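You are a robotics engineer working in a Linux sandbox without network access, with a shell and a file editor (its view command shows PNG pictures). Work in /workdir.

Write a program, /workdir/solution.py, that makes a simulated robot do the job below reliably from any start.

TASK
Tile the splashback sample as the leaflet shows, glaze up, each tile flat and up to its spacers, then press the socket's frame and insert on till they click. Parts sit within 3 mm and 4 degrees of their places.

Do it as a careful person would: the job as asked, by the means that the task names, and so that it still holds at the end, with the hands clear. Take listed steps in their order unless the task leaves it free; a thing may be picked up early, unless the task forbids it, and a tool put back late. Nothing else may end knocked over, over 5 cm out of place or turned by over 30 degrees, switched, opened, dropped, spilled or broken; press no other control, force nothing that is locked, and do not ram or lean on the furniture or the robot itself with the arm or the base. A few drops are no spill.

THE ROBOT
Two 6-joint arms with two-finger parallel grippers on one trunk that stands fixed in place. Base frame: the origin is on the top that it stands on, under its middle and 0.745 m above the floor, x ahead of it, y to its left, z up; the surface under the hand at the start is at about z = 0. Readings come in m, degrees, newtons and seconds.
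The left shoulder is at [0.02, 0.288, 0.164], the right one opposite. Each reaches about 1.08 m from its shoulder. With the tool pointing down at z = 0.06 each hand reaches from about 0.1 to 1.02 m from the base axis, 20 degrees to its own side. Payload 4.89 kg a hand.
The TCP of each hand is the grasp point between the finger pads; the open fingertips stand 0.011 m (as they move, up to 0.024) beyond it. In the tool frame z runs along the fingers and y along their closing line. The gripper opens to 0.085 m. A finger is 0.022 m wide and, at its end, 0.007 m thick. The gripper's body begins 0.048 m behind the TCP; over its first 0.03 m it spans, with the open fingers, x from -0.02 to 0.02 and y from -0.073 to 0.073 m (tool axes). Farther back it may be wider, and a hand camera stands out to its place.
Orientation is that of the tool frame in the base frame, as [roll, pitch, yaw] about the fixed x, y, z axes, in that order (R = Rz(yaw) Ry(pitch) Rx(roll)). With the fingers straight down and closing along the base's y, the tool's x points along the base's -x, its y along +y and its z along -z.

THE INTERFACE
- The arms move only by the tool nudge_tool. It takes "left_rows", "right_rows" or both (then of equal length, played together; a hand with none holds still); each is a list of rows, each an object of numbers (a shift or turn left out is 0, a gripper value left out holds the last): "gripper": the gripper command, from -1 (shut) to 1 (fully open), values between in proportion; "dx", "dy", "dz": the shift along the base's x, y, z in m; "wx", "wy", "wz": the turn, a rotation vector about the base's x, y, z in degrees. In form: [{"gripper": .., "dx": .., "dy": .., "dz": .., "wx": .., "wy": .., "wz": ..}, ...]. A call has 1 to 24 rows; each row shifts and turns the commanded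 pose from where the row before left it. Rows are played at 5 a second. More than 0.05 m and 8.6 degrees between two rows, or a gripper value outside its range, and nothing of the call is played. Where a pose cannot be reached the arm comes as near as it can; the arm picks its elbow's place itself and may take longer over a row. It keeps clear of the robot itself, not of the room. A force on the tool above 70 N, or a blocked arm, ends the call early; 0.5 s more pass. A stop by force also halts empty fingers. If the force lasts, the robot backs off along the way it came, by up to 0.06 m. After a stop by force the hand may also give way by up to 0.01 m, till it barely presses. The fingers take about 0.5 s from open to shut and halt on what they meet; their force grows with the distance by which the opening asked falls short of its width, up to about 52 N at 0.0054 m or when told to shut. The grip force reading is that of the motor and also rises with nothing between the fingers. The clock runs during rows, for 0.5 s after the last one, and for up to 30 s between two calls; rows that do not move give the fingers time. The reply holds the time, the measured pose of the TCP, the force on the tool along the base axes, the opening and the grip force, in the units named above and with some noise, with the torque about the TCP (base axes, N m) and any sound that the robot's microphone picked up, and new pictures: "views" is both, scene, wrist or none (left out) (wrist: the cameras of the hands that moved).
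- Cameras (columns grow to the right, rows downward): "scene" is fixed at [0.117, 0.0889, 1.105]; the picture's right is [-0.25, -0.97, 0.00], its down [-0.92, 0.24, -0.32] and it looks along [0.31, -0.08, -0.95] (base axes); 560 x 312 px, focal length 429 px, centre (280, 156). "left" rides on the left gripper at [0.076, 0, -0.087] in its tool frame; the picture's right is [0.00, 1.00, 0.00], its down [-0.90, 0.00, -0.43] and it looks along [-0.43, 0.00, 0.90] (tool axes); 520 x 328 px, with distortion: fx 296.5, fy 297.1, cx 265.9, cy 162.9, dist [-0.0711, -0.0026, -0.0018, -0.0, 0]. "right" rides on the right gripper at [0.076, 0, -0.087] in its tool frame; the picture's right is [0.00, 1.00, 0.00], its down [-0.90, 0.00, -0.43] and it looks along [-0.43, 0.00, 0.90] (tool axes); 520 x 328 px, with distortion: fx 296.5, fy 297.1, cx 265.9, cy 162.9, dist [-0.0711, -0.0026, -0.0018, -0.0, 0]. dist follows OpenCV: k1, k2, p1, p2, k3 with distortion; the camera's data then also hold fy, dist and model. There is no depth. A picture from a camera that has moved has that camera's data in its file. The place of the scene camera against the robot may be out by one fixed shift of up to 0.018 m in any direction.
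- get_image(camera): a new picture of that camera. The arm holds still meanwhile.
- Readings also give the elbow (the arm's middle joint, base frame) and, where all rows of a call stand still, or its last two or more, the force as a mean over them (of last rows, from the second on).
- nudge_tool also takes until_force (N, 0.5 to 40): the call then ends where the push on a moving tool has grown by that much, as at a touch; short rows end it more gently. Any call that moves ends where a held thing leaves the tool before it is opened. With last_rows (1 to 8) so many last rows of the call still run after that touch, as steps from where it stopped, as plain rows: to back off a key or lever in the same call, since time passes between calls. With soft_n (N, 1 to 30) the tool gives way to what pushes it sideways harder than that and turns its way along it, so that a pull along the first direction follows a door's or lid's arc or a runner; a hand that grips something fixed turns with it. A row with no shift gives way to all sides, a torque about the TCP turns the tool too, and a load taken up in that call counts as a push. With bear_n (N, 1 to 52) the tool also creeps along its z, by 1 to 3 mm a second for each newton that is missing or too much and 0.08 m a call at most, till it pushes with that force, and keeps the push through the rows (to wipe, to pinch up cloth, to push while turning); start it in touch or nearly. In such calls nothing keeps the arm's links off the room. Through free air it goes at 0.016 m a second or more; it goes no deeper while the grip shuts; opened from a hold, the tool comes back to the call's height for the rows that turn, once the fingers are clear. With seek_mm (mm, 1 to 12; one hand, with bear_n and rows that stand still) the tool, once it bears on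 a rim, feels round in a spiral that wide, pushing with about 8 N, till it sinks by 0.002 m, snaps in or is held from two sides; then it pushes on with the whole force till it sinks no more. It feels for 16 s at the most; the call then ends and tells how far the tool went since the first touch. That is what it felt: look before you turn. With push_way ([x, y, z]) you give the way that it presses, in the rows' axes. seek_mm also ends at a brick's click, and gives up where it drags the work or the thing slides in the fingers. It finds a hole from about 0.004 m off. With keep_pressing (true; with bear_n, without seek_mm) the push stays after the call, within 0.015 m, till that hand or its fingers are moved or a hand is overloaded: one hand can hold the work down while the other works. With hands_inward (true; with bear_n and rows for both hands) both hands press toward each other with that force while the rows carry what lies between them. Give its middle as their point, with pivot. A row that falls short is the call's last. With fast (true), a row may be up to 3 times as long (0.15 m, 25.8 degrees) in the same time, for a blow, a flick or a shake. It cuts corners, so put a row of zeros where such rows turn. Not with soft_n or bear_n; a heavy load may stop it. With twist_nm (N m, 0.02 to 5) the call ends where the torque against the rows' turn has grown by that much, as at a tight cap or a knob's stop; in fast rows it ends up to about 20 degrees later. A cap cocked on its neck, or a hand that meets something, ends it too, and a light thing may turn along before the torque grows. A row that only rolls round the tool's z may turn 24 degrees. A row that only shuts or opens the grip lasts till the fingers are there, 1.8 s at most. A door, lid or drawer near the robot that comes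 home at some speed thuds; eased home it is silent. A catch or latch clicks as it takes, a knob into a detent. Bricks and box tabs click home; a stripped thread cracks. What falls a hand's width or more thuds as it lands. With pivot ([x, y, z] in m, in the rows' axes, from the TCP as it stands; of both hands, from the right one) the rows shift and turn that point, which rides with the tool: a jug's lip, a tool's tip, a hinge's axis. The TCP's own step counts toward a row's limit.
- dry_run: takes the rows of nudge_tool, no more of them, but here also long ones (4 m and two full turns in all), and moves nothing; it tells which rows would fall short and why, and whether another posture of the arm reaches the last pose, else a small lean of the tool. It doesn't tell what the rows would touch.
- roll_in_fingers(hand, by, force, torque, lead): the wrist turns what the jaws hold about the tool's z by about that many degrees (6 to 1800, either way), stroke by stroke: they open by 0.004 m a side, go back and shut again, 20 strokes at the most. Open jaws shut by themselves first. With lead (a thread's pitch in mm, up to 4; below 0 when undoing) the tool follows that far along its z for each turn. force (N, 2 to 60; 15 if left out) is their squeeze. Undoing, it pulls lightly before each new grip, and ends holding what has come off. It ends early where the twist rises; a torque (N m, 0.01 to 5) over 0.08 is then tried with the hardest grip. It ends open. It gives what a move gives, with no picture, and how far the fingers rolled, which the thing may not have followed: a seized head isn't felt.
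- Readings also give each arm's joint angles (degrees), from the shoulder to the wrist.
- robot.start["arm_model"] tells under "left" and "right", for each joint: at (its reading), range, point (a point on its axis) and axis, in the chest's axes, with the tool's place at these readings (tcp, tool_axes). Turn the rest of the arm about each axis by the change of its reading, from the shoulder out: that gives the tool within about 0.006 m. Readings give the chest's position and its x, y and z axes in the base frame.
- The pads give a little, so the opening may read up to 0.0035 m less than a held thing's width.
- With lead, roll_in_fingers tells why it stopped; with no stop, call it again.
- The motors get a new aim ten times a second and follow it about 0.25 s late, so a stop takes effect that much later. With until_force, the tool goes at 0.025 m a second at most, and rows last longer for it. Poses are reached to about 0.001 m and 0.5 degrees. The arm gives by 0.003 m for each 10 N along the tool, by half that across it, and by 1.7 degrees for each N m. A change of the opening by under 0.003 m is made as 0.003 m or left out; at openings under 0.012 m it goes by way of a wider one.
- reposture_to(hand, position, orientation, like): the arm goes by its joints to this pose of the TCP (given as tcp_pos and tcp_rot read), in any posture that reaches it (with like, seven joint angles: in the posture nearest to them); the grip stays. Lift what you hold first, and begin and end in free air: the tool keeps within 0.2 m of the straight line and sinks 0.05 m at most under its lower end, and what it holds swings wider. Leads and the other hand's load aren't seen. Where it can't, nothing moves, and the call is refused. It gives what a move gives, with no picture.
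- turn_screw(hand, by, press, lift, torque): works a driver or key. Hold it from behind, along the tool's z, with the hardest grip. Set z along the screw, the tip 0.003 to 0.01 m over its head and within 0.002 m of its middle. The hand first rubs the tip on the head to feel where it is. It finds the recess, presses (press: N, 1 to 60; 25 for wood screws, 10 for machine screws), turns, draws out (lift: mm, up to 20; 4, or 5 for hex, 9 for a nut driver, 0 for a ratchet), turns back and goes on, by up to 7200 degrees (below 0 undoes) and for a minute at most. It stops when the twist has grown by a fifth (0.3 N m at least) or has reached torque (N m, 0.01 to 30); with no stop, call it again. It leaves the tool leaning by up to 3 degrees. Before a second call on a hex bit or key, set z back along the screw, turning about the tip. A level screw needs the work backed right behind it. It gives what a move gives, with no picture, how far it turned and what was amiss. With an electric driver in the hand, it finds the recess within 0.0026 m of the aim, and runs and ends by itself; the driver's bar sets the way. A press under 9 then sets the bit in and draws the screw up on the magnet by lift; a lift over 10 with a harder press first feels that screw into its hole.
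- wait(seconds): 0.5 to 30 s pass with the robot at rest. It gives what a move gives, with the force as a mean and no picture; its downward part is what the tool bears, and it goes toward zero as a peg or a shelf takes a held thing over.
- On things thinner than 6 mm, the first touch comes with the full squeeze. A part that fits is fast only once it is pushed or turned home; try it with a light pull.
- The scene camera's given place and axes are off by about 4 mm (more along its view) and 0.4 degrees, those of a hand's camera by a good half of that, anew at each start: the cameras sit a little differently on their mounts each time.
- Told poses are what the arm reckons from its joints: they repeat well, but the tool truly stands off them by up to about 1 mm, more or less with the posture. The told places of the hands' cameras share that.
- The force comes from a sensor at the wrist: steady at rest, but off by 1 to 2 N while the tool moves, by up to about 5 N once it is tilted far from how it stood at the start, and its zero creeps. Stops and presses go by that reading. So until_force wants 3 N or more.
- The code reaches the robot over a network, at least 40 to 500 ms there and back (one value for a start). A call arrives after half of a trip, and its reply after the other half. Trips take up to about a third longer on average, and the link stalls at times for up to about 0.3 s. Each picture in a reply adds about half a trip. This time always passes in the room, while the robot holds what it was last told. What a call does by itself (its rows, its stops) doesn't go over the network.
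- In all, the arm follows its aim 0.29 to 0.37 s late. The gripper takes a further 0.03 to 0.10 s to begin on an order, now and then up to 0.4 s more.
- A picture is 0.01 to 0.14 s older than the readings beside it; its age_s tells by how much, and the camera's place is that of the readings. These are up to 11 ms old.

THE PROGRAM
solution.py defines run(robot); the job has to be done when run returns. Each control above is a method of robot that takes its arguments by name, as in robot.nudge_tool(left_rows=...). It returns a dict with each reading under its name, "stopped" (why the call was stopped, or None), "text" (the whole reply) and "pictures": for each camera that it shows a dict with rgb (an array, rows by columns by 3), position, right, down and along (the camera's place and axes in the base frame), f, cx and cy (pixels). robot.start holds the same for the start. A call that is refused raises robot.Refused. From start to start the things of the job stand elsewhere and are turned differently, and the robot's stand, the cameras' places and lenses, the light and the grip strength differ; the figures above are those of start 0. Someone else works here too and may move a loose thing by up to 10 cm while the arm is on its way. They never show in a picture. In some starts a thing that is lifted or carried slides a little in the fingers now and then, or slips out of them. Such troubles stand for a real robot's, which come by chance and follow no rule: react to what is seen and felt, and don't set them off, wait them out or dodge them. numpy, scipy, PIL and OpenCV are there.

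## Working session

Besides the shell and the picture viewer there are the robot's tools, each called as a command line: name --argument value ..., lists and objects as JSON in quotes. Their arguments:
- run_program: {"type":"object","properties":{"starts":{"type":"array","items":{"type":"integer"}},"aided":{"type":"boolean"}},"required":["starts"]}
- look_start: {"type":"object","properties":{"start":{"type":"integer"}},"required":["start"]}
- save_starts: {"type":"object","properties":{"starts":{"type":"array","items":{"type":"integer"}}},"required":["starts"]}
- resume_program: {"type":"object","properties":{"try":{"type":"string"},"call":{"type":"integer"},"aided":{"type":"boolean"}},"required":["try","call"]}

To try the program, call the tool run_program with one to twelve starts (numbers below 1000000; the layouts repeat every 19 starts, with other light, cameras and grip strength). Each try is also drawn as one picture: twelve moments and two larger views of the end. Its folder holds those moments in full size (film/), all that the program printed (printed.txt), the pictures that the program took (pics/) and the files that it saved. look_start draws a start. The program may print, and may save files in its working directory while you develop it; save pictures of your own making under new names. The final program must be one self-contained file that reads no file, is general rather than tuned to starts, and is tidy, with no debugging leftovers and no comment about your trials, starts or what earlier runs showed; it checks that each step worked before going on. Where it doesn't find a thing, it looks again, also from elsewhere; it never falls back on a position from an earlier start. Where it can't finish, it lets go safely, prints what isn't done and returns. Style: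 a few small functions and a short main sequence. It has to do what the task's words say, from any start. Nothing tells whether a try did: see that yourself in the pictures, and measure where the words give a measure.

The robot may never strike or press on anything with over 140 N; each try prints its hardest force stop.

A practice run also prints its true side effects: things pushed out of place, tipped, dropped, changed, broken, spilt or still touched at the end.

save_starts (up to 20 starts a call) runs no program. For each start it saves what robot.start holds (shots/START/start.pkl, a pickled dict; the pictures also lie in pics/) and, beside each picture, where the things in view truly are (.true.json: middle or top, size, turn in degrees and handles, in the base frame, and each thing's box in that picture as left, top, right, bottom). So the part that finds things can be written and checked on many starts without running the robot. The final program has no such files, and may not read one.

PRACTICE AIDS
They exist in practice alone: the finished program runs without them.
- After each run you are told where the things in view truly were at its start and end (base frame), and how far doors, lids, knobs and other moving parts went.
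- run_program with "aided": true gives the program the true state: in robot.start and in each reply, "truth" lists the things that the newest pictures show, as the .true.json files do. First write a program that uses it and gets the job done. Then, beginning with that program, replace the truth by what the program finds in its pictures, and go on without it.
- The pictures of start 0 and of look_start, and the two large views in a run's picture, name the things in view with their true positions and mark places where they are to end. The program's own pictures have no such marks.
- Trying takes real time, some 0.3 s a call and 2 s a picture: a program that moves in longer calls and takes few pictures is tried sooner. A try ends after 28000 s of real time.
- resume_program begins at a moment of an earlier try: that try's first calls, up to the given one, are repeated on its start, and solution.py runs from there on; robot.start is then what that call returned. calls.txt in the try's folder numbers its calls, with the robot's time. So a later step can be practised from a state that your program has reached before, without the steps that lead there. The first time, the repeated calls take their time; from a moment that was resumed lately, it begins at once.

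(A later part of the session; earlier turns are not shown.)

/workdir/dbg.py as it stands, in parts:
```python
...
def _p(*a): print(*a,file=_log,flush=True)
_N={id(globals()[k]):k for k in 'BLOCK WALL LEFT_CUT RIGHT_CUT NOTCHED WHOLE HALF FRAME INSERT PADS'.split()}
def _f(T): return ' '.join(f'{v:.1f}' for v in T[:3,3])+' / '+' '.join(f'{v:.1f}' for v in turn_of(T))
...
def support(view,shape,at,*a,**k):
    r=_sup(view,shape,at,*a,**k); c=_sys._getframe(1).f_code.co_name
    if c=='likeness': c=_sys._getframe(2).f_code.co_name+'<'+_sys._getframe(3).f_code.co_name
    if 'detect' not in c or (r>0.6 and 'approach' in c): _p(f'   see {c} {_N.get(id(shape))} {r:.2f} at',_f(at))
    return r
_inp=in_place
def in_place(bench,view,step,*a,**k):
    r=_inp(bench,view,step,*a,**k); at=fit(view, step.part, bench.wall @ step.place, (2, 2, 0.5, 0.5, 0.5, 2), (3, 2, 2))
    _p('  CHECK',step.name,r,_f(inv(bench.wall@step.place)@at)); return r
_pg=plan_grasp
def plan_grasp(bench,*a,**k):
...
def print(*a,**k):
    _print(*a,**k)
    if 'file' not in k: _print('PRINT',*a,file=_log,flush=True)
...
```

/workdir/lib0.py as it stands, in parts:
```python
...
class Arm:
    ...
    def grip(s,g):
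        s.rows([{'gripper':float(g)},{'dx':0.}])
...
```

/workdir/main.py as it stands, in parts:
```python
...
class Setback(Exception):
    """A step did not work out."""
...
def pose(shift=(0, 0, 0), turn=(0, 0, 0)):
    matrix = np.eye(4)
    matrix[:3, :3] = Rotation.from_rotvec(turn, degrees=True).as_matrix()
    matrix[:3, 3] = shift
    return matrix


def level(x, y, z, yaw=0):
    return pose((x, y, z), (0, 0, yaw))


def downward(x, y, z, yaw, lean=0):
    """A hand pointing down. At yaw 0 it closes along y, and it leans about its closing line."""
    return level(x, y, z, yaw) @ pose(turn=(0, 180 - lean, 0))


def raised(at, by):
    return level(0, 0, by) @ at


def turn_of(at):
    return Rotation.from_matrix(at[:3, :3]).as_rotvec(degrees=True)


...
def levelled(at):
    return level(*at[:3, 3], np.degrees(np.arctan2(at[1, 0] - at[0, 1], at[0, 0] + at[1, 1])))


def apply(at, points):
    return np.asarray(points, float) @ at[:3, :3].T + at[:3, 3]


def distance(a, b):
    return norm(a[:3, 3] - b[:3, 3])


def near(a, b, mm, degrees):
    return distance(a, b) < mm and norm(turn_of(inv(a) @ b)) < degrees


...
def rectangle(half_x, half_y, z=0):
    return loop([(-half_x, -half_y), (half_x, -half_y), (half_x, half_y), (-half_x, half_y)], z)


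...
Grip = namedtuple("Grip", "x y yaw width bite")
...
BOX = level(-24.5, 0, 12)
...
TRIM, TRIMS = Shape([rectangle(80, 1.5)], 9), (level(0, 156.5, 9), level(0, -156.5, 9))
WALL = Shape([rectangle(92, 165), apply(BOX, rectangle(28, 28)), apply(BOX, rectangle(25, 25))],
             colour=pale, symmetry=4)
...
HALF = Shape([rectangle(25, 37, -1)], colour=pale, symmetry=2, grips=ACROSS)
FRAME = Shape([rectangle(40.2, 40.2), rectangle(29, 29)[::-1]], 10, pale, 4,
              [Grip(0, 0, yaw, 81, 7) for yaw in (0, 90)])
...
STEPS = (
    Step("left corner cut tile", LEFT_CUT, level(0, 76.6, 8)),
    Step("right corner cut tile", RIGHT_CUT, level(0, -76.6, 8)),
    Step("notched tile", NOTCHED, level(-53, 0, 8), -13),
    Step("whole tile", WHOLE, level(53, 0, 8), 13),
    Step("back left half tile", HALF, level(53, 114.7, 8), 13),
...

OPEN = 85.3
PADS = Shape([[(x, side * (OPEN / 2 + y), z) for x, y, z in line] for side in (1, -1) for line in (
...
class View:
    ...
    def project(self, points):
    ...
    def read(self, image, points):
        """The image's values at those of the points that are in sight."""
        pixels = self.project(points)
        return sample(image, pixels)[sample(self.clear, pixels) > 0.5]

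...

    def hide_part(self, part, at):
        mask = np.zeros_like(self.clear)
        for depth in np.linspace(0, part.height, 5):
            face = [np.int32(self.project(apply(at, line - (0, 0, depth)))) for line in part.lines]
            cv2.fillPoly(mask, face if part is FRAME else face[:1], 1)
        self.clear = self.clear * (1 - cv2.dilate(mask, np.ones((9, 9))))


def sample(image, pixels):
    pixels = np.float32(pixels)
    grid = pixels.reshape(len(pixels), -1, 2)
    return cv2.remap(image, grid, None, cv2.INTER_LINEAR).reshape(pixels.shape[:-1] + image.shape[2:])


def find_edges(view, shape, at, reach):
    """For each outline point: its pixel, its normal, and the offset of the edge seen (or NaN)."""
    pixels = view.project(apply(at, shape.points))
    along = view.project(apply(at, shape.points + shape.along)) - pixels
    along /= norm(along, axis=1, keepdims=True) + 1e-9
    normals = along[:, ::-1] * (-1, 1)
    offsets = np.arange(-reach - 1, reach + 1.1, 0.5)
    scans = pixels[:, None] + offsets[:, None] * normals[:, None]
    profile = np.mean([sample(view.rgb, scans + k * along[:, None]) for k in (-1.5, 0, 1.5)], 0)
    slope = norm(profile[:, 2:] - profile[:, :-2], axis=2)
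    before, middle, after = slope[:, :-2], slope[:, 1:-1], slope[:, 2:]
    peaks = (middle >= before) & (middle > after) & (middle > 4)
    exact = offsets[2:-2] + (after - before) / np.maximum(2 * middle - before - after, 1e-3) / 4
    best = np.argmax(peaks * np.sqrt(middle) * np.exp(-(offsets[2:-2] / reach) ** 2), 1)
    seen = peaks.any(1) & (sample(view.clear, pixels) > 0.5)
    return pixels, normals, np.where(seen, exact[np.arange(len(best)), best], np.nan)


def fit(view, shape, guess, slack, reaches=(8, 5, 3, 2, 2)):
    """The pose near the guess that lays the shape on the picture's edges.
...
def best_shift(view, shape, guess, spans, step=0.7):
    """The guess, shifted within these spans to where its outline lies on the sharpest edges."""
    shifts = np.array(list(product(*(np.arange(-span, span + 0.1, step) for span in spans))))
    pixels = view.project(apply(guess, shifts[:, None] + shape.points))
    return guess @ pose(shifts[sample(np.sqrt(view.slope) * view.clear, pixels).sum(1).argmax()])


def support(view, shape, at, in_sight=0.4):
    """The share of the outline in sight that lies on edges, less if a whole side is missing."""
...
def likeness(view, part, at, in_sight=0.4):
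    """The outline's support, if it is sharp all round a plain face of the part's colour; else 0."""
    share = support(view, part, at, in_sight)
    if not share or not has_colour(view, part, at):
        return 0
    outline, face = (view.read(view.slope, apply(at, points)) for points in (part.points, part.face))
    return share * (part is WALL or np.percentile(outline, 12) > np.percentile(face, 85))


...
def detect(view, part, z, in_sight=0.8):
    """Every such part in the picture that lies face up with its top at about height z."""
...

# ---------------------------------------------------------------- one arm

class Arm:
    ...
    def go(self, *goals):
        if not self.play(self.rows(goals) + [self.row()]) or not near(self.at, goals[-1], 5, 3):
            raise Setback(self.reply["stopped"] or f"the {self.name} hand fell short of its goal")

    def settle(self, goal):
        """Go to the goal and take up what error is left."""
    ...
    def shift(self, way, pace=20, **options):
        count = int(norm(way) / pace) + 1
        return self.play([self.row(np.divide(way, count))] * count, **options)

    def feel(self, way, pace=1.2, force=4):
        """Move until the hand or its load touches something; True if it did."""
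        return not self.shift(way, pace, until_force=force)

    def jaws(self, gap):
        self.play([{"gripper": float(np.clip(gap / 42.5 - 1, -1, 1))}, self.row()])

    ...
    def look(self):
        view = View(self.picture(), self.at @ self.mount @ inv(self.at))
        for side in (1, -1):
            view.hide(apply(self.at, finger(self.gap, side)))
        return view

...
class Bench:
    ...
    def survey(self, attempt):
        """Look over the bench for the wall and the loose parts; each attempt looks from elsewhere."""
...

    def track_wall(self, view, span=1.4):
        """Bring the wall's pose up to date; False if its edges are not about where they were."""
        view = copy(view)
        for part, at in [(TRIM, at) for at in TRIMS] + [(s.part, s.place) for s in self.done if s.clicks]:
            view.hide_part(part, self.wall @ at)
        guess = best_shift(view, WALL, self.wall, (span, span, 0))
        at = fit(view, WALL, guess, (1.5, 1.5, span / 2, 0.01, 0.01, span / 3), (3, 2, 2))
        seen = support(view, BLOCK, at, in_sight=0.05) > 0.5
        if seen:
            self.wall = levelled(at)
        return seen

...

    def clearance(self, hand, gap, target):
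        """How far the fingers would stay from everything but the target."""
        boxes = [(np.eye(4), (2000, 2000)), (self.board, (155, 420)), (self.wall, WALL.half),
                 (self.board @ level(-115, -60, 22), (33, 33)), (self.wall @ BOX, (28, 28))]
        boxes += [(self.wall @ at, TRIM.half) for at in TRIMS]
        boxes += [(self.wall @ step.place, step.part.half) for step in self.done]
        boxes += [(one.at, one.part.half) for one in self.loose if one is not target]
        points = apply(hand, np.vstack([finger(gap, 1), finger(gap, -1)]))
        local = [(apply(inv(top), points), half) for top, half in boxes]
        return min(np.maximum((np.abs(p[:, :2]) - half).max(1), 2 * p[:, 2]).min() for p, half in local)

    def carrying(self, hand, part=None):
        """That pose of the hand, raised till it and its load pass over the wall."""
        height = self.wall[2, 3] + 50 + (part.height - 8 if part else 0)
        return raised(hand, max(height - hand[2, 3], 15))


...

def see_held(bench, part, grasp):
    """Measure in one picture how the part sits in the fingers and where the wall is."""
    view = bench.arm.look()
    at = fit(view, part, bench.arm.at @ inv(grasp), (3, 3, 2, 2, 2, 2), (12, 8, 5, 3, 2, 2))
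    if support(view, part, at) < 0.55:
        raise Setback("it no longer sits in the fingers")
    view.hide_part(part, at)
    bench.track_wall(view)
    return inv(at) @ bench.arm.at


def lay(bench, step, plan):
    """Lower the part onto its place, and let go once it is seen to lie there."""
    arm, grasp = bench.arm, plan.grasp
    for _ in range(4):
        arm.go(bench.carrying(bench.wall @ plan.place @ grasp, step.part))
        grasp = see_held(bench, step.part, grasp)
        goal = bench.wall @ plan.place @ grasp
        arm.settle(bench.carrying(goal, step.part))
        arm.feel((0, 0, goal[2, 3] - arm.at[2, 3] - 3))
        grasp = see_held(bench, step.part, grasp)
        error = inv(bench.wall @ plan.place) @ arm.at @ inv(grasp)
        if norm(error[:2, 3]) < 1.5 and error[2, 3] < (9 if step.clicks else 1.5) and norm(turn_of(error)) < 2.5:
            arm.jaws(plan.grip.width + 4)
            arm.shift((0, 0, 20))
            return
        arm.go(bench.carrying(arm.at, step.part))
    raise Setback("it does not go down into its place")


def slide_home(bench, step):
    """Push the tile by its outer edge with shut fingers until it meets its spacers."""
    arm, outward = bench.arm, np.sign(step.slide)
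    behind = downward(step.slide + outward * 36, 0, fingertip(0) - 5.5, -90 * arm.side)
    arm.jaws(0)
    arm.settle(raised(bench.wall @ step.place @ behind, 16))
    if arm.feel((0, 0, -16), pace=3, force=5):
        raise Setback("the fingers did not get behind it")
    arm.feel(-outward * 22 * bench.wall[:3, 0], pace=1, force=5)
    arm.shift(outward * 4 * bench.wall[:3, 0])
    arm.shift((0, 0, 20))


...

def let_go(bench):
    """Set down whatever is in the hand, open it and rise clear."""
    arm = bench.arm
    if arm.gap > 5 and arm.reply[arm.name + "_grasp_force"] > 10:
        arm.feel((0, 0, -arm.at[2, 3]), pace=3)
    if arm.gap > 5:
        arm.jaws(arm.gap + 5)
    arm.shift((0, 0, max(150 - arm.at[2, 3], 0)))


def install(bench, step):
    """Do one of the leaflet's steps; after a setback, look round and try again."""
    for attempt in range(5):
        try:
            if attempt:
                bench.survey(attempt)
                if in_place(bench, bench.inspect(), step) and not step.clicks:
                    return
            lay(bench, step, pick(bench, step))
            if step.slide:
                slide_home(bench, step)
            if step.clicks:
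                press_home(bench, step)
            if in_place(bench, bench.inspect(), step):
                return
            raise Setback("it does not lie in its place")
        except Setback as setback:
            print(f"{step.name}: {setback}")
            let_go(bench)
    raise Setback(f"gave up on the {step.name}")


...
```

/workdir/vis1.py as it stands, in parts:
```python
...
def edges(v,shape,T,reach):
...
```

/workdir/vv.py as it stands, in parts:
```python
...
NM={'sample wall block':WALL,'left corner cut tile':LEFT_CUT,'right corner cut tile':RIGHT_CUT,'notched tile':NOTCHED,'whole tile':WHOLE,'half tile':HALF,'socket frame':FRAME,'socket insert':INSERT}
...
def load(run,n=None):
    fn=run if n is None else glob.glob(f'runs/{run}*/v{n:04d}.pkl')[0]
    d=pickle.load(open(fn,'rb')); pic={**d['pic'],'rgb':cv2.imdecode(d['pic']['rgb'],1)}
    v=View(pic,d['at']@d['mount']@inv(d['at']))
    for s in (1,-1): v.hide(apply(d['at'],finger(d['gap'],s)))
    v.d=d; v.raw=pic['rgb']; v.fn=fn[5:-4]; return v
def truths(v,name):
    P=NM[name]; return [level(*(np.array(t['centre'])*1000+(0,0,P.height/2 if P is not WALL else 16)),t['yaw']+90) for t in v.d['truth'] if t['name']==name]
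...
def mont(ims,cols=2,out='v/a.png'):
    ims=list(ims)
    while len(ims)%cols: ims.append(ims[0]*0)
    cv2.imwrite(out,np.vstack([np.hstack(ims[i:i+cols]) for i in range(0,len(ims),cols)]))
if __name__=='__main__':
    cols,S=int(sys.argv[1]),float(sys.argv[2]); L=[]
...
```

View /workdir/v/a.png

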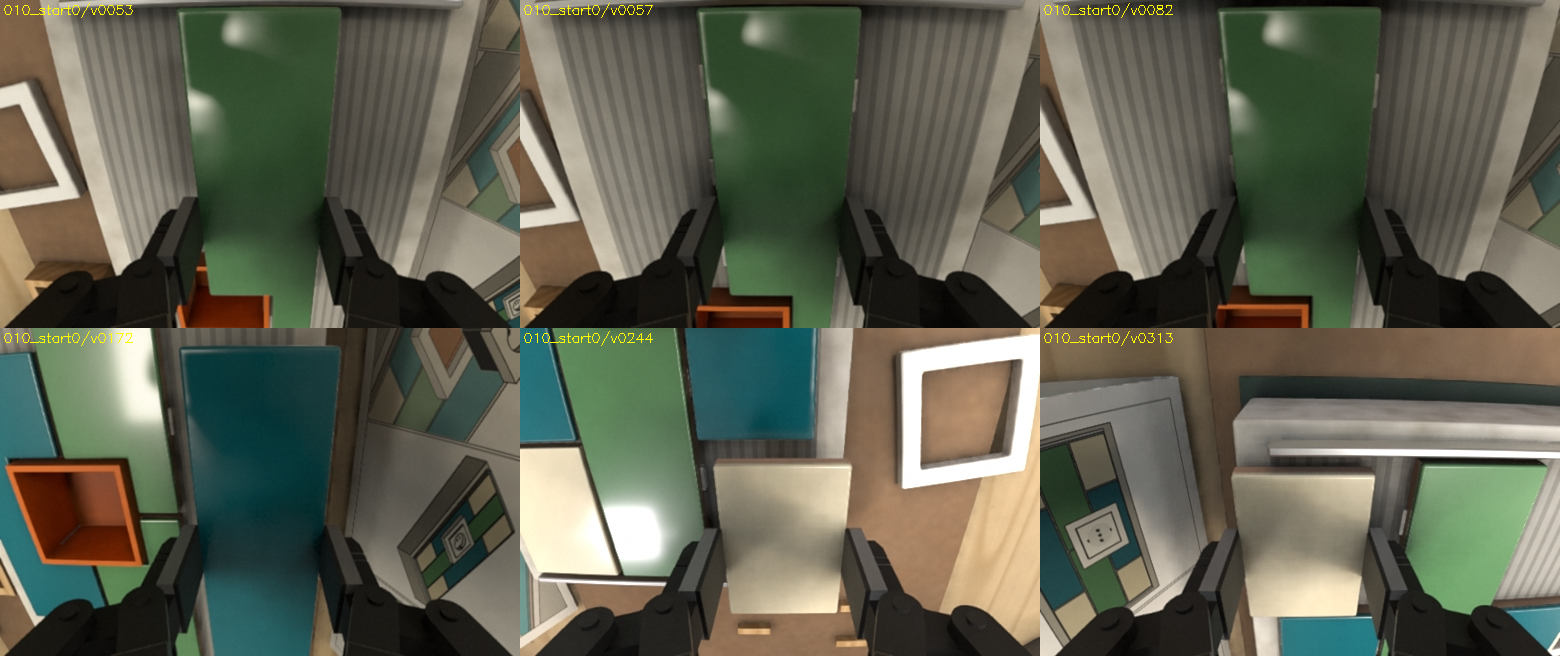

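```bash
cd /workdir && cat > ed.py <<'EOF'
s=open('main.py').read()
def sub(a,b,new):
    global s
    assert s.count(a)==1,(s.count(a),a)
    i=s.index(a); j=s.index(b,i) if b else len(s); s=s[:i]+new+s[j:]
def rep(a,b):
    global s
    assert a in s,a; s=s.replace(a,b)
def save():
    compile(s,'main','exec'); open('main.py','w').write(s); open('solution.py','w').write(s+open('dbg.py').read())
EOF
cat > t8.py <<'EOF'
from vv import *
import re
run=sys.argv[1]; E=[]
for fn in glob.glob(f'runs/{run}*/log.txt'):
  txt=open(fn).read()
  for m in re.finditer(r'#(\d+) get_image look<see_held.*\n(?:   TRUE.*\n)*   see see_held\S* (\w+) \S+ at (.*)',txt):
    v=load(fn[:-7]+f'v{int(m[1]):04d}.pkl'); P=getattr(M,m[2]); name=[k for k in NM if NM[k] is P][0]
    T=min(truths(v,name),key=lambda t:distance(t,v.d['at'])); out=[]
    if v.d['gap']<P.grips[0].width-4: continue
    for d in ((0,0,0,0),(3,0,0,0),(-3,0,0,0),(0,1,3,0),(0,-1,-3,0),(2,-1,2,0)):
        at=fit(v,P,T@pose((0,d[0],d[1]),(d[2],0,0)),(0.5,3,1.5,2,0.2,0.5),(12,8,5,3,2,2)); out.append(np.r_[(inv(T)@at)[:3,3],turn_of(inv(T)@at)[0],10*support(v,P,at)])
    out=np.array(out); E.append(np.r_[np.median(out,0),np.ptp(out,axis=0)])
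    if len(sys.argv)>2: print(m[1],m[2],np.median(out,0),np.ptp(out,axis=0))
E=np.array(E); print(np.sqrt((E**2).mean(0)))
EOF
python3 t8.py 010; python3 - <<'EOF'
from ed import *
rep('''    best = np.argmax(peaks * np.sqrt(middle) * np.exp(-(offsets[2:-2] / reach) ** 2), 1)
''','''    just_inside = profile[:, np.maximum(np.arange(middle.shape[1]) - 2, 0)]
    on_face = 1 / (1 + norm(just_inside - profile[:, :1], axis=2) / 30)
    best = np.argmax(peaks * np.sqrt(middle) * on_face * np.exp(-(offsets[2:-2] / reach) ** 2), 1)
''')
rep('apply(BOX, rectangle(25, 25))]','apply(BOX, rectangle(25, 25)[::-1])]')
save()
EOF
python3 t8.py 010 v; python3 - <<'EOF'
from vv import *
def st(v,P,at):
    o,fa=(v.read(v.slope,apply(at,p)) for p in (P.points,P.face)); return np.r_[np.percentile(o,[12,50]),np.percentile(fa,[50,85])]
for n in (224,260,333,439):
    v=load('010',n); W=truths(v,'sample wall block')[0]; W=fit(v,WALL,W,(2,2,2,.01,.01,1),(2,2))
    print(n,[st(v,s.part,fit(v,s.part,W@s.place,(2,2,.5,.5,.5,2),(3,2,2))) for s in STEPS[4:8]])
for n in (336,342):
    v=load('010',n); print([st(v,HALF,o.at) for o in detect(v,HALF,70,.6)])
EOF
```

```text
[0.3 0.7 0.7 1.1 9.6 0.3 2.6 1.3 2.3 1.8]
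53 LEFT_CUT [-0.5 -0.  -1.4 -1.3  9.8] [0.  0.  0.1 0.1 0.1]
57 LEFT_CUT [ 0.2 -0.  -0.1 -0.2  9.6] [0.1 1.2 0.5 0.6 0.4]
60 LEFT_CUT [ 0.1  0.4 -0.9 -1.   9.8] [0.  1.3 0.5 0.9 0.6]
67 LEFT_CUT [ 0.1  0.3 -0.5 -0.3  9.7] [0.2 0.2 0.9 1.2 0.7]
70 LEFT_CUT [ 0.1  0.2 -1.3 -0.5  9.7] [0.  1.1 0.5 0.6 0.8]
76 LEFT_CUT [ 0.2 -0.3 -1.3 -0.2  9.6] [0.  0.  0.1 0.2 0.2]
79 LEFT_CUT [-0.3 -0.2 -1.3 -0.8  9.9] [0.  0.1 0.3 0.5 0.7]
82 LEFT_CUT [ 0.4 -0.6 -0.4 -0.3  9.7] [0.  1.2 0.6 0.6 0.5]
107 RIGHT_CUT [ 0.6 -0.2 -0.7  4.1  8.2] [0.  0.1 0.1 0.3 0.3]
111 RIGHT_CUT [ 0.3  0.3 -0.2  0.4  9.6] [0.  0.1 0.2 0.3 0.5]
133 NOTCHED [ 0.9  0.6 -1.3  0.8  6.9] [0.1 4.7 2.  1.7 5.5]
138 NOTCHED [ 1.1  1.2 -0.5  0.5  8.9] [0.6 4.3 3.7 2.3 5.1]
172 WHOLE [-0.5 -1.  -1.5 -0.1  9.2] [0.2 5.7 0.8 1.  3. ]
175 WHOLE [ 0.3  0.1 -1.3 -1.   9.7] [0.  5.2 0.1 0.1 2.6]
203 HALF [-0.3 -0.9  0.1 -0.5 10. ] [0.  0.1 0.1 0.1 0. ]
209 HALF [ 0.  -1.2  0.1  0.  10. ] [0.  0.1 0.1 0.1 0. ]
244 HALF [ 0.2  0.5  0.4  0.3 10. ] [0.  0.1 0.1 0.1 0.1]
248 HALF [ 0.1  0.9  0.5 -0.  10. ] [0.  0.  0.1 0.  0. ]
273 HALF [-0.3  0.7 -0.5 -0.2  9.8] [0.  0.1 0.1 0.1 0.2]
310 HALF [-0.1  1.5 -0.1 -3.5  9.9] [0.  0.1 0.1 0.1 0. ]
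313 HALF [ 0.   1.2  0.6 -2.1  9.5] [0.2 6.9 2.4 5.2 1.6]
316 HALF [-0.1  1.3  0.2  0.2  9.2] [0.  0.1 0.1 0.1 0. ]
320 HALF [ 0.6  1.5  0.2 -0.2  9.5] [0.  0.1 0.1 0.1 0. ]
[0.4 0.8 0.8 1.3 9.5 0.2 2.6 1.1 1.3 1.8]
224 [array([17.5, 58.5,  1. ,  1.6]), array([ 8.4, 14.7, 10.4, 12.2]), array([ 8.7, 27.5,  5.4,  9.6]), array([15.2, 23.1,  9.8, 11.6])]
260 [array([22.6, 97.3,  1.1,  1.8]), array([24. , 90. ,  1. ,  1.8]), array([ 7.6, 14. ,  7.7, 11.5]), array([10.5, 19.5, 14.5, 16.4])]
333 [array([22.4, 98. ,  1. ,  1.5]), array([22.6, 91.8,  1.8,  2.7]), array([23.2, 82.9,  1.2,  1.9]), array([10.4, 22.4, 15.1, 16.8])]
439 [array([16.8, 58.8,  0.9,  1.4]), array([49.2, 70.6,  1.1,  4. ]), array([15.8, 74.1,  1.1,  1.9]), array([11.7, 23.7, 10.2, 13.2])]
[array([12.4, 29.7,  7.6, 11.7])]
[array([11.6, 25.2,  6.5, 10.1])]
```

```bash
cd /workdir && python3 - <<'EOF'
from ed import *
rep('''    return share * (part is WALL or np.percentile(outline, 12) > np.percentile(face, 85))''',
'''    contrast = np.percentile(outline, 12) / (np.percentile(face, 85) + 0.1)
    return share * (part is WALL or contrast > (2 if part.colour is pale else 0.8))''')
sub('    def track_wall','    def clearance','''    def bare_wall(self, view):
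        """The view without what stands up from the wall and hides its edges."""
        for at in TRIMS:
            view = view.without(TRIM, self.wall @ at)
        for step in self.done:
            if step.clicks:
                view = view.without(step.part, self.wall @ step.place)
        return view

    def track_wall(self, view, span):
        """Bring the wall's pose up to date; False if it is not within this span of where it was."""
        view = self.bare_wall(view)
        guess = best_shift(view, WALL, self.wall, (span, span, 0))
        at = fit(view, WALL, guess, (1.5, 1.5, span / 3, 0.01, 0.01, span / 3), (3, 2, 2))
        seen = support(view, WALL, at, in_sight=0.1) > 0.55
        if seen:
            self.wall = levelled(at)
        return seen

    def inspect(self):
        """Look at the whole wall; gives the error of each part that is seen about its place."""
        arm = self.arm
        for attempt in (1, 2, 3):
            arm.go(self.wall @ downward(-15, 50 * arm.side, 205, -90 * arm.side, -10))
            arm.jaws(OPEN)
            view = arm.look()
            if self.track_wall(view, span=7):
                errors = {step.name: placing_error(view, step.part, self.wall @ step.place) for step in STEPS}
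                arm.go(self.wall @ downward(-15, -30 * arm.side, 70, -90 * arm.side))
                self.track_wall(arm.look(), span=2.1)
                return errors
            self.survey(attempt)
        raise Setback("the sample wall is not to be seen")

''')
sub('    def hide_part','def sample','''    def without(self, part, at):
        """This view with the part masked out."""
        view, mask = copy(self), np.zeros_like(self.clear)
        for depth in np.linspace(0, part.height, 5):
            face = [np.int32(self.project(apply(at, line - (0, 0, depth)))) for line in part.lines]
            cv2.fillPoly(mask, face if part is FRAME else face[:1], 1)
        view.clear = self.clear * (1 - cv2.dilate(mask, np.ones((7, 7))))
        return view


''')
rep('''# ---------------------------------------------------------------- one arm''','''def placing_error(view, part, place):
    """The part's pose relative to its place, or None if it is not seen thereabouts."""
    guess = best_shift(view, part, place, (2.8, 2.8, 0))
    at = fit(view, part, guess, (2, 2, 1, 1, 1, 2), (4, 3, 2, 2))
    return inv(place) @ at if likeness(view, part, at) > 0.6 else None


# ---------------------------------------------------------------- one arm''')
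sub('def see_held','def slide_home','''def see_held(bench, part, grasp):
    """Measure how the part sits in the fingers, where it can slide and swivel between the pads."""
    hand, view = bench.arm.at, bench.arm.look()
    slack = np.abs(grasp[:3, :3]) @ np.array([(3, 0.5, 1.5), (0.2, 2, 0.5)]).T
    at = max((fit(view, part, hand @ level(slid, 0, 0) @ inv(grasp), slack.T.ravel(), (12, 8, 5, 3, 2, 2))
              for slid in (0, 2, -2, 4, -4, 7, -7, 10, -10)), key=lambda at: support(view, part, at))
    if support(view, part, at) < 0.55:
        raise Setback("it no longer sits well in the fingers")
    return inv(at) @ hand


def lay(bench, step, plan):
    """Lower the part onto its place, and let go once it is seen to lie there."""
    arm, place = bench.arm, bench.wall @ plan.place
    arm.go(bench.carrying(place @ plan.grasp, step.part))
    grasp = see_held(bench, step.part, plan.grasp)
    for _ in range(5):
        drop = arm.at[2, 3] + 3 - (place @ grasp)[2, 3]
        arm.settle(raised(place @ grasp, drop))
        arm.feel((0, 0, -drop - 3))
        grasp = see_held(bench, step.part, grasp)
        error = inv(place) @ arm.at @ inv(grasp)
        if norm(error[:2, 3]) < 1.5 and error[2, 3] < (9 if step.clicks else 1.6) and norm(turn_of(error)) < 2.5:
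            arm.jaws(plan.grip.width + 4)
            arm.shift((0, 0, 20))
            return
    raise Setback("it does not go down into its place")


''')
sub('def in_place','def let_go','''def in_place(error):
    return error is not None and near(error, np.eye(4), 2.2, 3)


''')
rep('in_place(bench, bench.inspect(), step)','in_place(bench.inspect()[step.name])')
save()
d=open('dbg.py').read()
i=d.index('_inp=in_place'); j=d.index('_pg=plan_grasp')
d=d[:i]+'''_insp=Bench.inspect
def _inspect(s):
    r=_insp(s); _p('  CHECK',len(s.done),' | '.join(f'{i}: '+_f(e) for i,e in enumerate(r.values()) if e is not None)); return r
Bench.inspect=_inspect
_sh=see_held
def see_held(bench,part,grasp):
    r=_sh(bench,part,grasp); _p('  HELD',_N[id(part)],'wall frame',_f(inv(bench.wall)@bench.arm.at@inv(r)),'slid',_f(grasp@inv(r))); return r
'''+d[j:]
d=d.replace("if 'detect' not in c or","if ('detect' not in c and 'lambda' not in c and 'placing' not in c) or").replace("'_lk',","'_lk','_inspect',")
open('dbg.py','w').write(d)
save()
EOF
```

```text
(no output)
```

run_program --starts '[0]' --aided true

```text
start 0: the program ran to its end; ended at 754 s after 478 calls; force stops 0; side effects: none; picture: runs/011_start0/film.png
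truly, at the start (base frame, m): sample wall block middle [0.428, 0.06, 0.04], turned -90.0 degrees; left corner cut tile middle [0.475, 0.365, 0.02], turned -90.0 degrees; right corner cut tile middle [0.475, -0.245, 0.02], turned -90.0 degrees; whole tile middle [0.39, 0.365, 0.02], turned -90.0 degrees; notched tile middle [0.39, -0.245, 0.02], turned -90.0 degrees; half tile middle [0.305, 0.42, 0.02], turned -90.0 degrees; half tile middle [0.305, 0.31, 0.02], turned -90.0 degrees; half tile middle [0.305, -0.19, 0.02], turned -90.0 degrees; half tile middle [0.305, -0.3, 0.02], turned -90.0 degrees; socket frame middle [0.256, 0.134, 0.014], turned -80.0 degrees; socket insert middle [0.211, -0.074, 0.019], turned -92.0 degrees; splashback leaflet middle [0.649, 0.097, 0.133], turned -89.0 degrees; tiling kit board middle [0.385, 0.06, 0.016], turned -90.0 degrees
truly, at the end (base frame, m): sample wall block middle [0.428, 0.06, 0.04], turned -90.0 degrees; left corner cut tile middle [0.428, 0.136, 0.06], turned -90.0 degrees; right corner cut tile middle [0.428, -0.016, 0.06], turned -90.0 degrees; whole tile middle [0.489, 0.059, 0.06], turned -90.0 degrees; notched tile middle [0.376, 0.059, 0.06], turned -90.0 degrees; half tile middle [0.305, 0.42, 0.02], turned -90.0 degrees; half tile middle [0.305, 0.31, 0.02], turned -90.0 degrees; half tile middle [0.305, -0.19, 0.02], turned -90.0 degrees; half tile middle [0.305, -0.3, 0.02], turned -90.0 degrees; socket frame middle [0.256, 0.134, 0.014], turned -80.0 degrees; socket insert middle [0.211, -0.074, 0.019], turned -92.0 degrees; tiling kit board middle [0.385, 0.06, 0.016], turned -90.0 degrees; splashback leaflet middle [0.649, 0.097, 0.133], turned -89.0 degrees
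left corner cut tile: it does not go down into its place
right corner cut tile: it is no longer where it was seen
right corner cut tile: stopped in row 3 (right hand): the held thing left the tool; the commanded pose is now the measured one
notched tile: stopped in row 3 (right hand): the held thing left the tool; the commanded pose is now the measured one
whole tile: it is no longer where it was seen
whole tile: no hand can get at it
whole tile: it does not lie in its place
whole tile: no hand can get at it
whole tile: no hand can get at it
Stopped: gave up on the whole tile
Not done: whole tile, back left half tile, front left half tile, back right half tile, front right half tile, socket frame, socket insert
```

```bash
cd /workdir && cat > lg.sh <<'EOF'
#!/bin/bash
# lg.sh run [from to]: short log
L=$(ls runs/$1*/log.txt | head -1)
if [ -n "$2" ]; then sed -n "/^#$2 /,/^#$3 /p" $L | sed -E 's/ +/ /g; s/\[ /[/g; s/ \]/]/g; s/ t[0-9.]+ / /' | cut -c1-170
else awk '/^#/{n=$1} /CHECK|PRINT|HELD|PLAN|cpu/{print n,$0}' $L | sed -E 's/ +/ /g; s/Grip.*//; s/(CHECK [0-9]+ ).*\|/\1/; s/stopped in row . \(/(/; s/; the commanded.*//' | cut -c1-150; fi
EOF
chmod +x lg.sh; ./lg.sh 011; grep -c . runs/011_start0/log.txt;  ./lg.sh 011 54 64
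```

```text
#39 CHECK 0 
#40 PLAN left ('left corner cut tile', 0, 0) 0.4 
#56 HELD LEFT_CUT wall frame -0.8 76.6 34.2 / -1.8 0.0 -0.7 slid -0.5 0.7 -0.8 / -1.7 0.0 -0.5
#61 HELD LEFT_CUT wall frame 0.7 76.4 11.0 / -3.2 0.2 -0.3 slid 0.8 0.1 -2.2 / -3.0 -0.0 -0.1
#64 HELD LEFT_CUT wall frame 0.1 77.0 10.2 / -1.1 -0.3 0.2 slid -0.1 0.1 -0.2 / -0.9 0.0 -0.0
#68 HELD LEFT_CUT wall frame -0.5 74.2 9.4 / 0.3 0.0 0.3 slid -0.3 -1.9 -1.7 / 0.6 0.0 0.1
#73 HELD LEFT_CUT wall frame 0.5 79.1 10.0 / -1.6 0.0 -0.4 slid -0.0 2.0 1.3 / -1.3 0.0 -0.0
#78 HELD LEFT_CUT wall frame -0.0 73.9 10.0 / 0.7 0.1 -0.2 slid 0.1 -2.1 -1.6 / 1.2 0.0 -0.0
#78 PRINT left corner cut tile: it does not go down into its place
#102 CHECK 0 0: 0.2 -0.8 -0.7 / -0.2 0.1 0.2
#111 CHECK 1 0: 0.1 0.7 -0.9 / -0.7 0.3 0.0
#112 PLAN right ('right corner cut tile', 0, 0) 0.5 
#114 PRINT right corner cut tile: it is no longer where it was seen
#137 CHECK 1 0: -0.1 0.8 -0.6 / -0.7 0.0 0.1
#138 PLAN right ('right corner cut tile', 0, 0) 0.4 
#141 PLAN right ('right corner cut tile', 0, 0) 1.7 
#144 PLAN right ('right corner cut tile', 0, 0) 0.5 
#147 PLAN right ('right corner cut tile', 0, 0) 0.8 
#161 PRINT right corner cut tile: (right hand): the held thing left the tool
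#184 CHECK 1 0: -0.1 0.2 -0.3 / -0.7 0.4 0.0
#185 PLAN right ('right corner cut tile', 0, 0) 0.4 
#197 HELD RIGHT_CUT wall frame 0.6 -74.9 33.1 / 0.1 -0.1 -0.9 slid 0.6 1.5 -1.8 / 0.2 -0.0 -0.6
#201 HELD RIGHT_CUT wall frame 0.3 -78.5 8.2 / 0.7 -0.1 0.6 slid -0.1 -1.6 1.2 / 0.3 0.0 0.4
#204 HELD RIGHT_CUT wall frame -0.1 -76.5 9.3 / 0.0 0.1 0.2 slid -0.4 -0.2 0.3 / 0.3 0.0 0.1
#211 CHECK 1  1: 0.1 0.1 -0.6 / 0.3 0.0 -0.0
#212 PLAN right ('notched tile', 0, 0) 0.4 
#215 PLAN right ('notched tile', 0, 0) 0.4 
#229 PRINT notched tile: (right hand): the held thing left the tool
#252 CHECK 2  1: 0.2 0.0 -0.6 / 0.2 0.2 -0.0
#253 PLAN right ('notched tile', 0, 0) 0.5 
#267 HELD NOTCHED wall frame -65.5 1.4 29.8 / 0.8 -0.3 0.1 slid 0.8 1.2 -2.4 / 0.8 -0.0 0.5
#271 HELD NOTCHED wall frame -65.9 0.5 7.3 / 0.1 0.1 -0.0 slid -0.0 0.1 -0.4 / 0.0 -0.0 -0.1
#284 CHECK 2  2: 0.2 -0.6 -0.8 / -0.6 -0.4 -0.1
#293 CHECK 3  2: 0.2 -2.2 -0.5 / 0.3 -0.0 0.0
#294 PLAN left ('whole tile', 0, 0) 0.5 
#296 PRINT whole tile: it is no longer where it was seen
#319 CHECK 3  2: 0.2 -2.1 -0.3 / 0.4 0.1 0.1
#320 PLAN left ('whole tile', 1, 0) 2.4 
#331 CHECK 3  2: 0.2 -0.5 -0.7 / -0.4 -0.1 -0.1
#331 PRINT whole tile: no hand can get at it
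#354 CHECK 3  2: 0.2 -0.3 -1.0 / -0.4 -0.3 -0.0
#363 CHECK 3  2: 0.2 -2.1 -0.4 / 0.3 0.2 0.2
#364 PLAN left ('whole tile', 0, 0) 0.4 
#376 HELD WHOLE wall frame 66.0 -0.3 33.3 / -1.1 0.2 -0.0 slid -0.4 0.4 -0.9 / -1.2 0.0 -0.1
#382 HELD WHOLE wall frame 65.9 -0.4 7.9 / -0.6 0.0 -0.1 slid -0.3 0.3 0.1 / -0.1 0.0 -0.0
#395 CHECK 3  2: 0.3 -2.1 -0.4 / 0.4 0.2 0.2
#395 PRINT whole tile: it does not lie in its place
#418 CHECK 3  2: 0.2 -2.3 -0.3 / 0.3 -0.2 0.1
#427 CHECK 3  2: 0.3 -0.2 -0.4 / -0.9 0.0 -0.1
#427 PRINT whole tile: no hand can get at it
#450 CHECK 3  2: 0.3 -0.4 -0.9 / -0.3 -0.2 0.1
#451 PLAN right ('whole tile', 0, 0) 11.2 
#462 CHECK 3  2: 0.3 -2.2 -0.3 / 0.4 0.1 0.0
#463 PLAN left ('whole tile', 0, 0) 10.7 
#474 CHECK 3  2: 0.2 -0.5 -0.5 / -0.7 -0.1 -0.2
#474 PRINT whole tile: no hand can get at it
#476 PRINT Stopped: gave up on the whole tile
#478 PRINT Not done: whole tile, back left half tile, front left half tile, back right half tile, front right half tile, socket frame, socket insert
#478 cpu 121.124012488
733
#54 go<pick l3 [474.4 361.7 105.1] [-179.9 0.3 90.1] F [-0.4 0.5 -0.8] g 50.0 50.9 
#55 go<lay l7 [427.3 132.6 105.3] [180. 0.1 89.6] F [0.3 0.3 -0.2] g 50.0 50.7 
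#56 get_image look<see_held<see_held
 TRUE left corner cut tile (0.427, 0.136, 0.086) -91.0 0
 see see_held LEFT_CUT 0.99 at 426.8 136.2 89.5 / -1.8 0.0 -0.9
 HELD LEFT_CUT wall frame -0.8 76.6 34.2 / -1.8 0.0 -0.7 slid -0.5 0.7 -0.8 / -1.7 0.0 -0.5
#57 go<settle<lay l2 [428.3 132. 107.8] [-179.9 -2. 90.2] F [-0.3 0.4 -2.] g 50.0 50.4 
#58 settle<lay l2 [428.3 132. 107.8] [180. -2. 90.2] F [-0.2 0.2 -2.1] g 50.0 50.9 
#59 settle<lay l2 [428.3 132.1 108.1] [-179.8 -1.5 90.2] F [0. 0.7 -1.] g 50.0 50.9 
#60 feel<lay l24 {'until_force': 4} [428.2 131.8 84.2] [-179.8 -1.5 90.2] F [0. -0.2 -0.6] g 50.0 50.5 STOP row 22 (left hand): touch the 
#61 get_image look<see_held<see_held
 TRUE left corner cut tile (0.428, 0.136, 0.063) -90.0 1
 see see_held LEFT_CUT 0.90 at 428.4 136.0 66.3 / -3.2 0.2 -0.4
 HELD LEFT_CUT wall frame 0.7 76.4 11.0 / -3.2 0.2 -0.3 slid 0.8 0.1 -2.2 / -3.0 -0.0 -0.1
#62 go<settle<lay l2 [427.3 131.5 87.1] [179.8 -4.7 90.7] F [0.2 0.3 -0.4] g 50.0 50.9 
#63 feel<lay l8 {'until_force': 4} [427.5 131.4 83.4] [179.6 -4.4 90.7] F [0.2 0.4 0.6] g 50.0 50.9 STOP row 7 (left hand): touch the 
#64 get_image look<see_held<see_held
```

```bash
cd /workdir && cat > t9.py <<'EOF'
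from vv import *
def crop(v,P,T,p,w=40,h=24,S=6):
    u=np.int32(v.project(apply(T,p))); x0,y0=max(u[0]-w,0),min(max(u[1]-h,0),328-2*h)
    im=cv2.resize(v.raw[y0:y0+2*h,x0:x0+2*w],None,fx=S,fy=S,interpolation=cv2.INTER_CUBIC)[:,:,::-1].copy()
    for z,c in ((1,(0,0,255)),(-7,(255,0,255))):
        for q in (v.project(apply(T,P.points+(0,0,z)))-(x0,y0)+.5)*S: cv2.circle(im,(int(q[0]),int(q[1])),1,c,-1)
    cv2.putText(im,v.fn[-5:],(3,14),0,0.45,(0,255,255),1)
    return im
if __name__=='__main__':
  L=[]
  for n,name,ps in ((56,'left corner cut tile',[(20,75,0),(0,-50,0)]),(61,'left corner cut tile',[(20,75,0),(0,-50,0)]),(73,'left corner cut tile',[(20,75,0),(0,-50,0)]),(382,'whole tile',[(20,75,0)]),(293,'notched tile',[(10,55,0),(10,-55,0)])):
    v=load('011',n); T=truths(v,name)[0]; L+=[crop(v,NM[name],T,p) for p in ps]
  mont(L,3)
EOF
python3 t9.py
```

```text
(no output)
```

View /workdir/v/a.png

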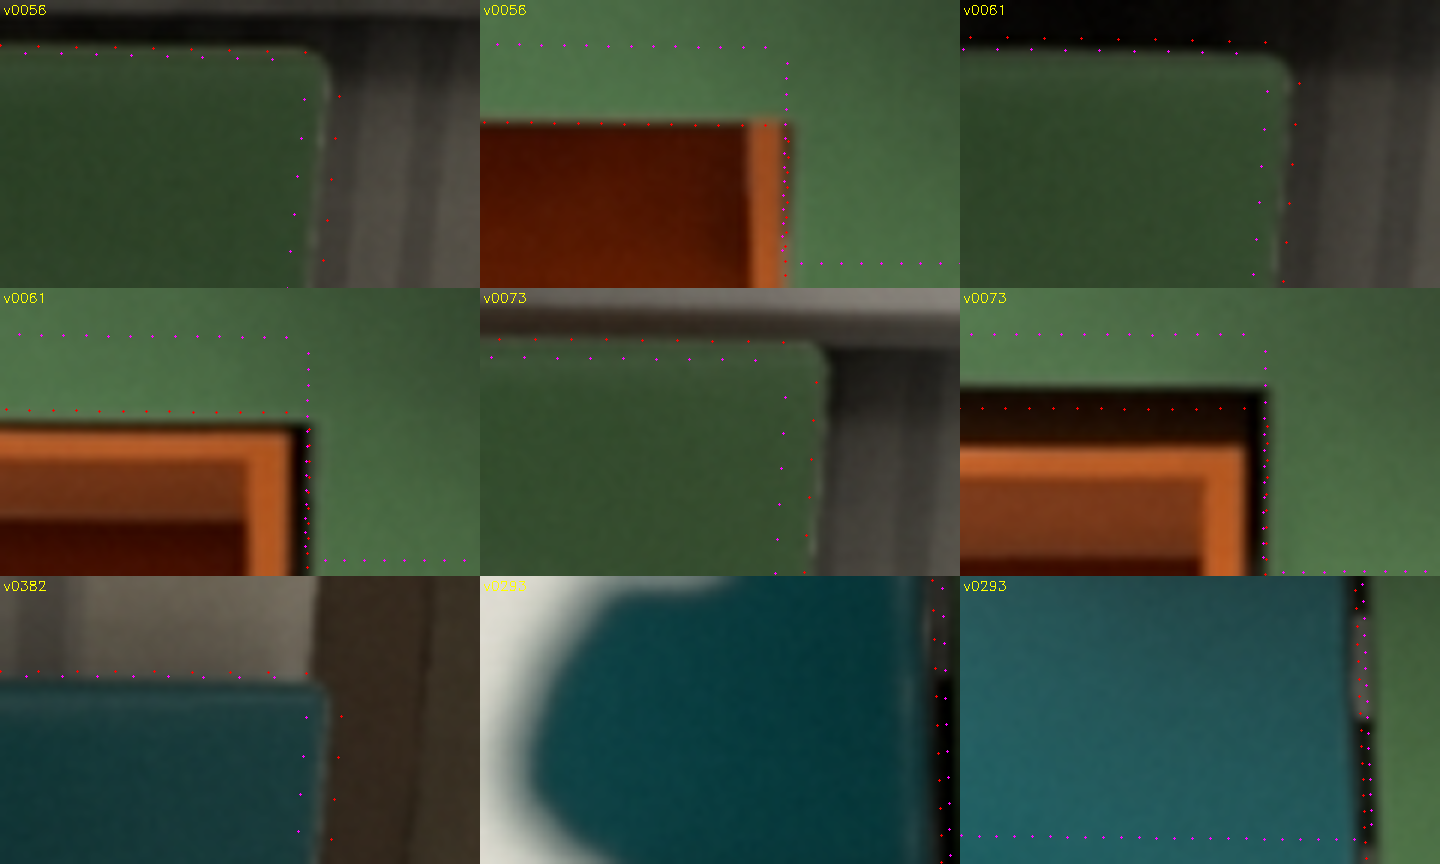

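```bash
cd /workdir && python3 - <<'EOF'
from ed import *
rep('''    slope = norm(profile[:, 2:]''','''    if shape.colour in (green, teal):
        profile -= GW * profile.mean(2, keepdims=True)  # Highlights on the glaze are colourless.
    slope = norm(profile[:, 2:]''')
rep('np.sqrt(middle) * on_face','middle ** PW * on_face')
rep('axis=2) / 30)','axis=2) / OF)')
rep('(middle > 4)','(middle > TH)')
rep('OPEN = 85.3','GW,PW,OF,TH=0.7,0.5,30,3\nOPEN = 85.3')
save()
EOF
cat > t8.py <<'EOF'
from vv import *
import re
D=[]
for run in sys.argv[1].split(','):
 for fn in glob.glob(f'runs/{run}*/log.txt'):
  txt=open(fn).read()
  for m in re.finditer(r'#(\d+) get_image look<see_held.*\n(?:   TRUE.*\n)*   see see_held\S* (\w+) \S+ at (.*)',txt):
    v=load(fn[:-7]+f'v{int(m[1]):04d}.pkl'); P=getattr(M,m[2]); name=[k for k in NM if NM[k] is P][0]
    T,t=min(zip(truths(v,name),[t for t in v.d['truth'] if t['name']==name]),key=lambda t:distance(t[0],v.d['at']))
    if v.d['gap']>P.grips[0].width-4: D.append((v,P,T,t['tilt'],m[2]))
def test(verbose=False):
  E={}
  for v,P,T,tilt,nm in D:
    at=max((fit(v,P,T@pose((0,d,-.5)),(0.5,3,1.5,2,0.2,0.5),(8,5,3,2,2)) for d in (0,2,-2,4,-4)),key=lambda at:support(v,P,at))
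    e=np.r_[(inv(T)@at)[:3,3],abs(turn_of(inv(T)@at)[0])-tilt,10*support(v,P,at)]; E.setdefault(nm,[]).append(e)
    if verbose: print(v.fn,nm,tilt,e)
  np.set_printoptions(precision=2)
  print((M.GW,M.PW,M.OF,M.TH),*[k[0]+str(np.sqrt((np.array(e)**2).mean(0))[1:]) for k,e in E.items()])
if len(sys.argv)>2: test(True)
else:
  for M.GW,M.PW,M.OF,M.TH in ((0,.5,1e5,4),(0,.5,30,4),(0,1,30,4),(.7,.5,30,3),(.7,1,30,3),(.85,1,30,2),(.7,1,1e5,3),(1,1,1e5,2)): test()
EOF
python3 t8.py 010,011
```

```text
(0, 0.5, 100000.0, 4) L[0.35 0.7  0.99 9.59] R[1.13 0.59 0.81 9.14] N[0.76 0.67 0.97 9.52] W[0.78 0.71 0.53 9.79] H[1.18 0.51 0.87 9.82]
(0, 0.5, 30, 4) L[0.77 1.34 1.3  9.33] R[1.13 0.69 1.1  9.05] N[1.63 1.62 0.59 8.46] W[0.72 1.67 0.82 9.53] H[1.43 0.35 0.57 9.83]
(0, 1, 30, 4) L[0.71 1.25 1.41 9.32] R[0.28 0.2  0.94 8.88] N[0.76 0.44 0.96 9.37] W[0.76 1.43 0.69 9.55] H[1.18 0.51 0.87 9.81]
(0.7, 0.5, 30, 3) L[0.32 0.74 1.22 9.56] R[0.29 0.29 0.97 9.29] N[0.77 0.57 0.49 9.45] W[ 0.77  0.95  0.38 10.  ] H[1.19 0.52 0.87 9.86]
(0.7, 1, 30, 3) L[0.32 0.74 1.21 9.57] R[0.29 0.26 0.95 9.27] N[0.77 0.58 0.48 9.45] W[0.77 0.95 0.37 9.98] H[1.17 0.5  0.88 9.82]
(0.85, 1, 30, 2) L[0.29 0.8  1.22 9.22] R[0.4  0.17 0.59 8.91] N[0.76 0.42 0.49 8.51] W[ 0.78  0.99  0.35 10.  ] H[1.17 0.5  0.88 9.82]
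(0.7, 1, 100000.0, 3) L[0.32 0.73 1.19 9.57] R[0.29 0.25 0.95 9.24] N[0.77 0.57 0.89 9.45] W[0.77 0.93 0.41 9.98] H[1.18 0.51 0.87 9.84]
(1, 1, 100000.0, 2) L[0.46 0.66 0.79 8.98] R[0.48 0.24 0.41 9.48] N[0.76 0.4  0.43 8.59] W[ 0.78  1.01  0.34 10.  ] H[1.18 0.51 0.87 9.84]
```

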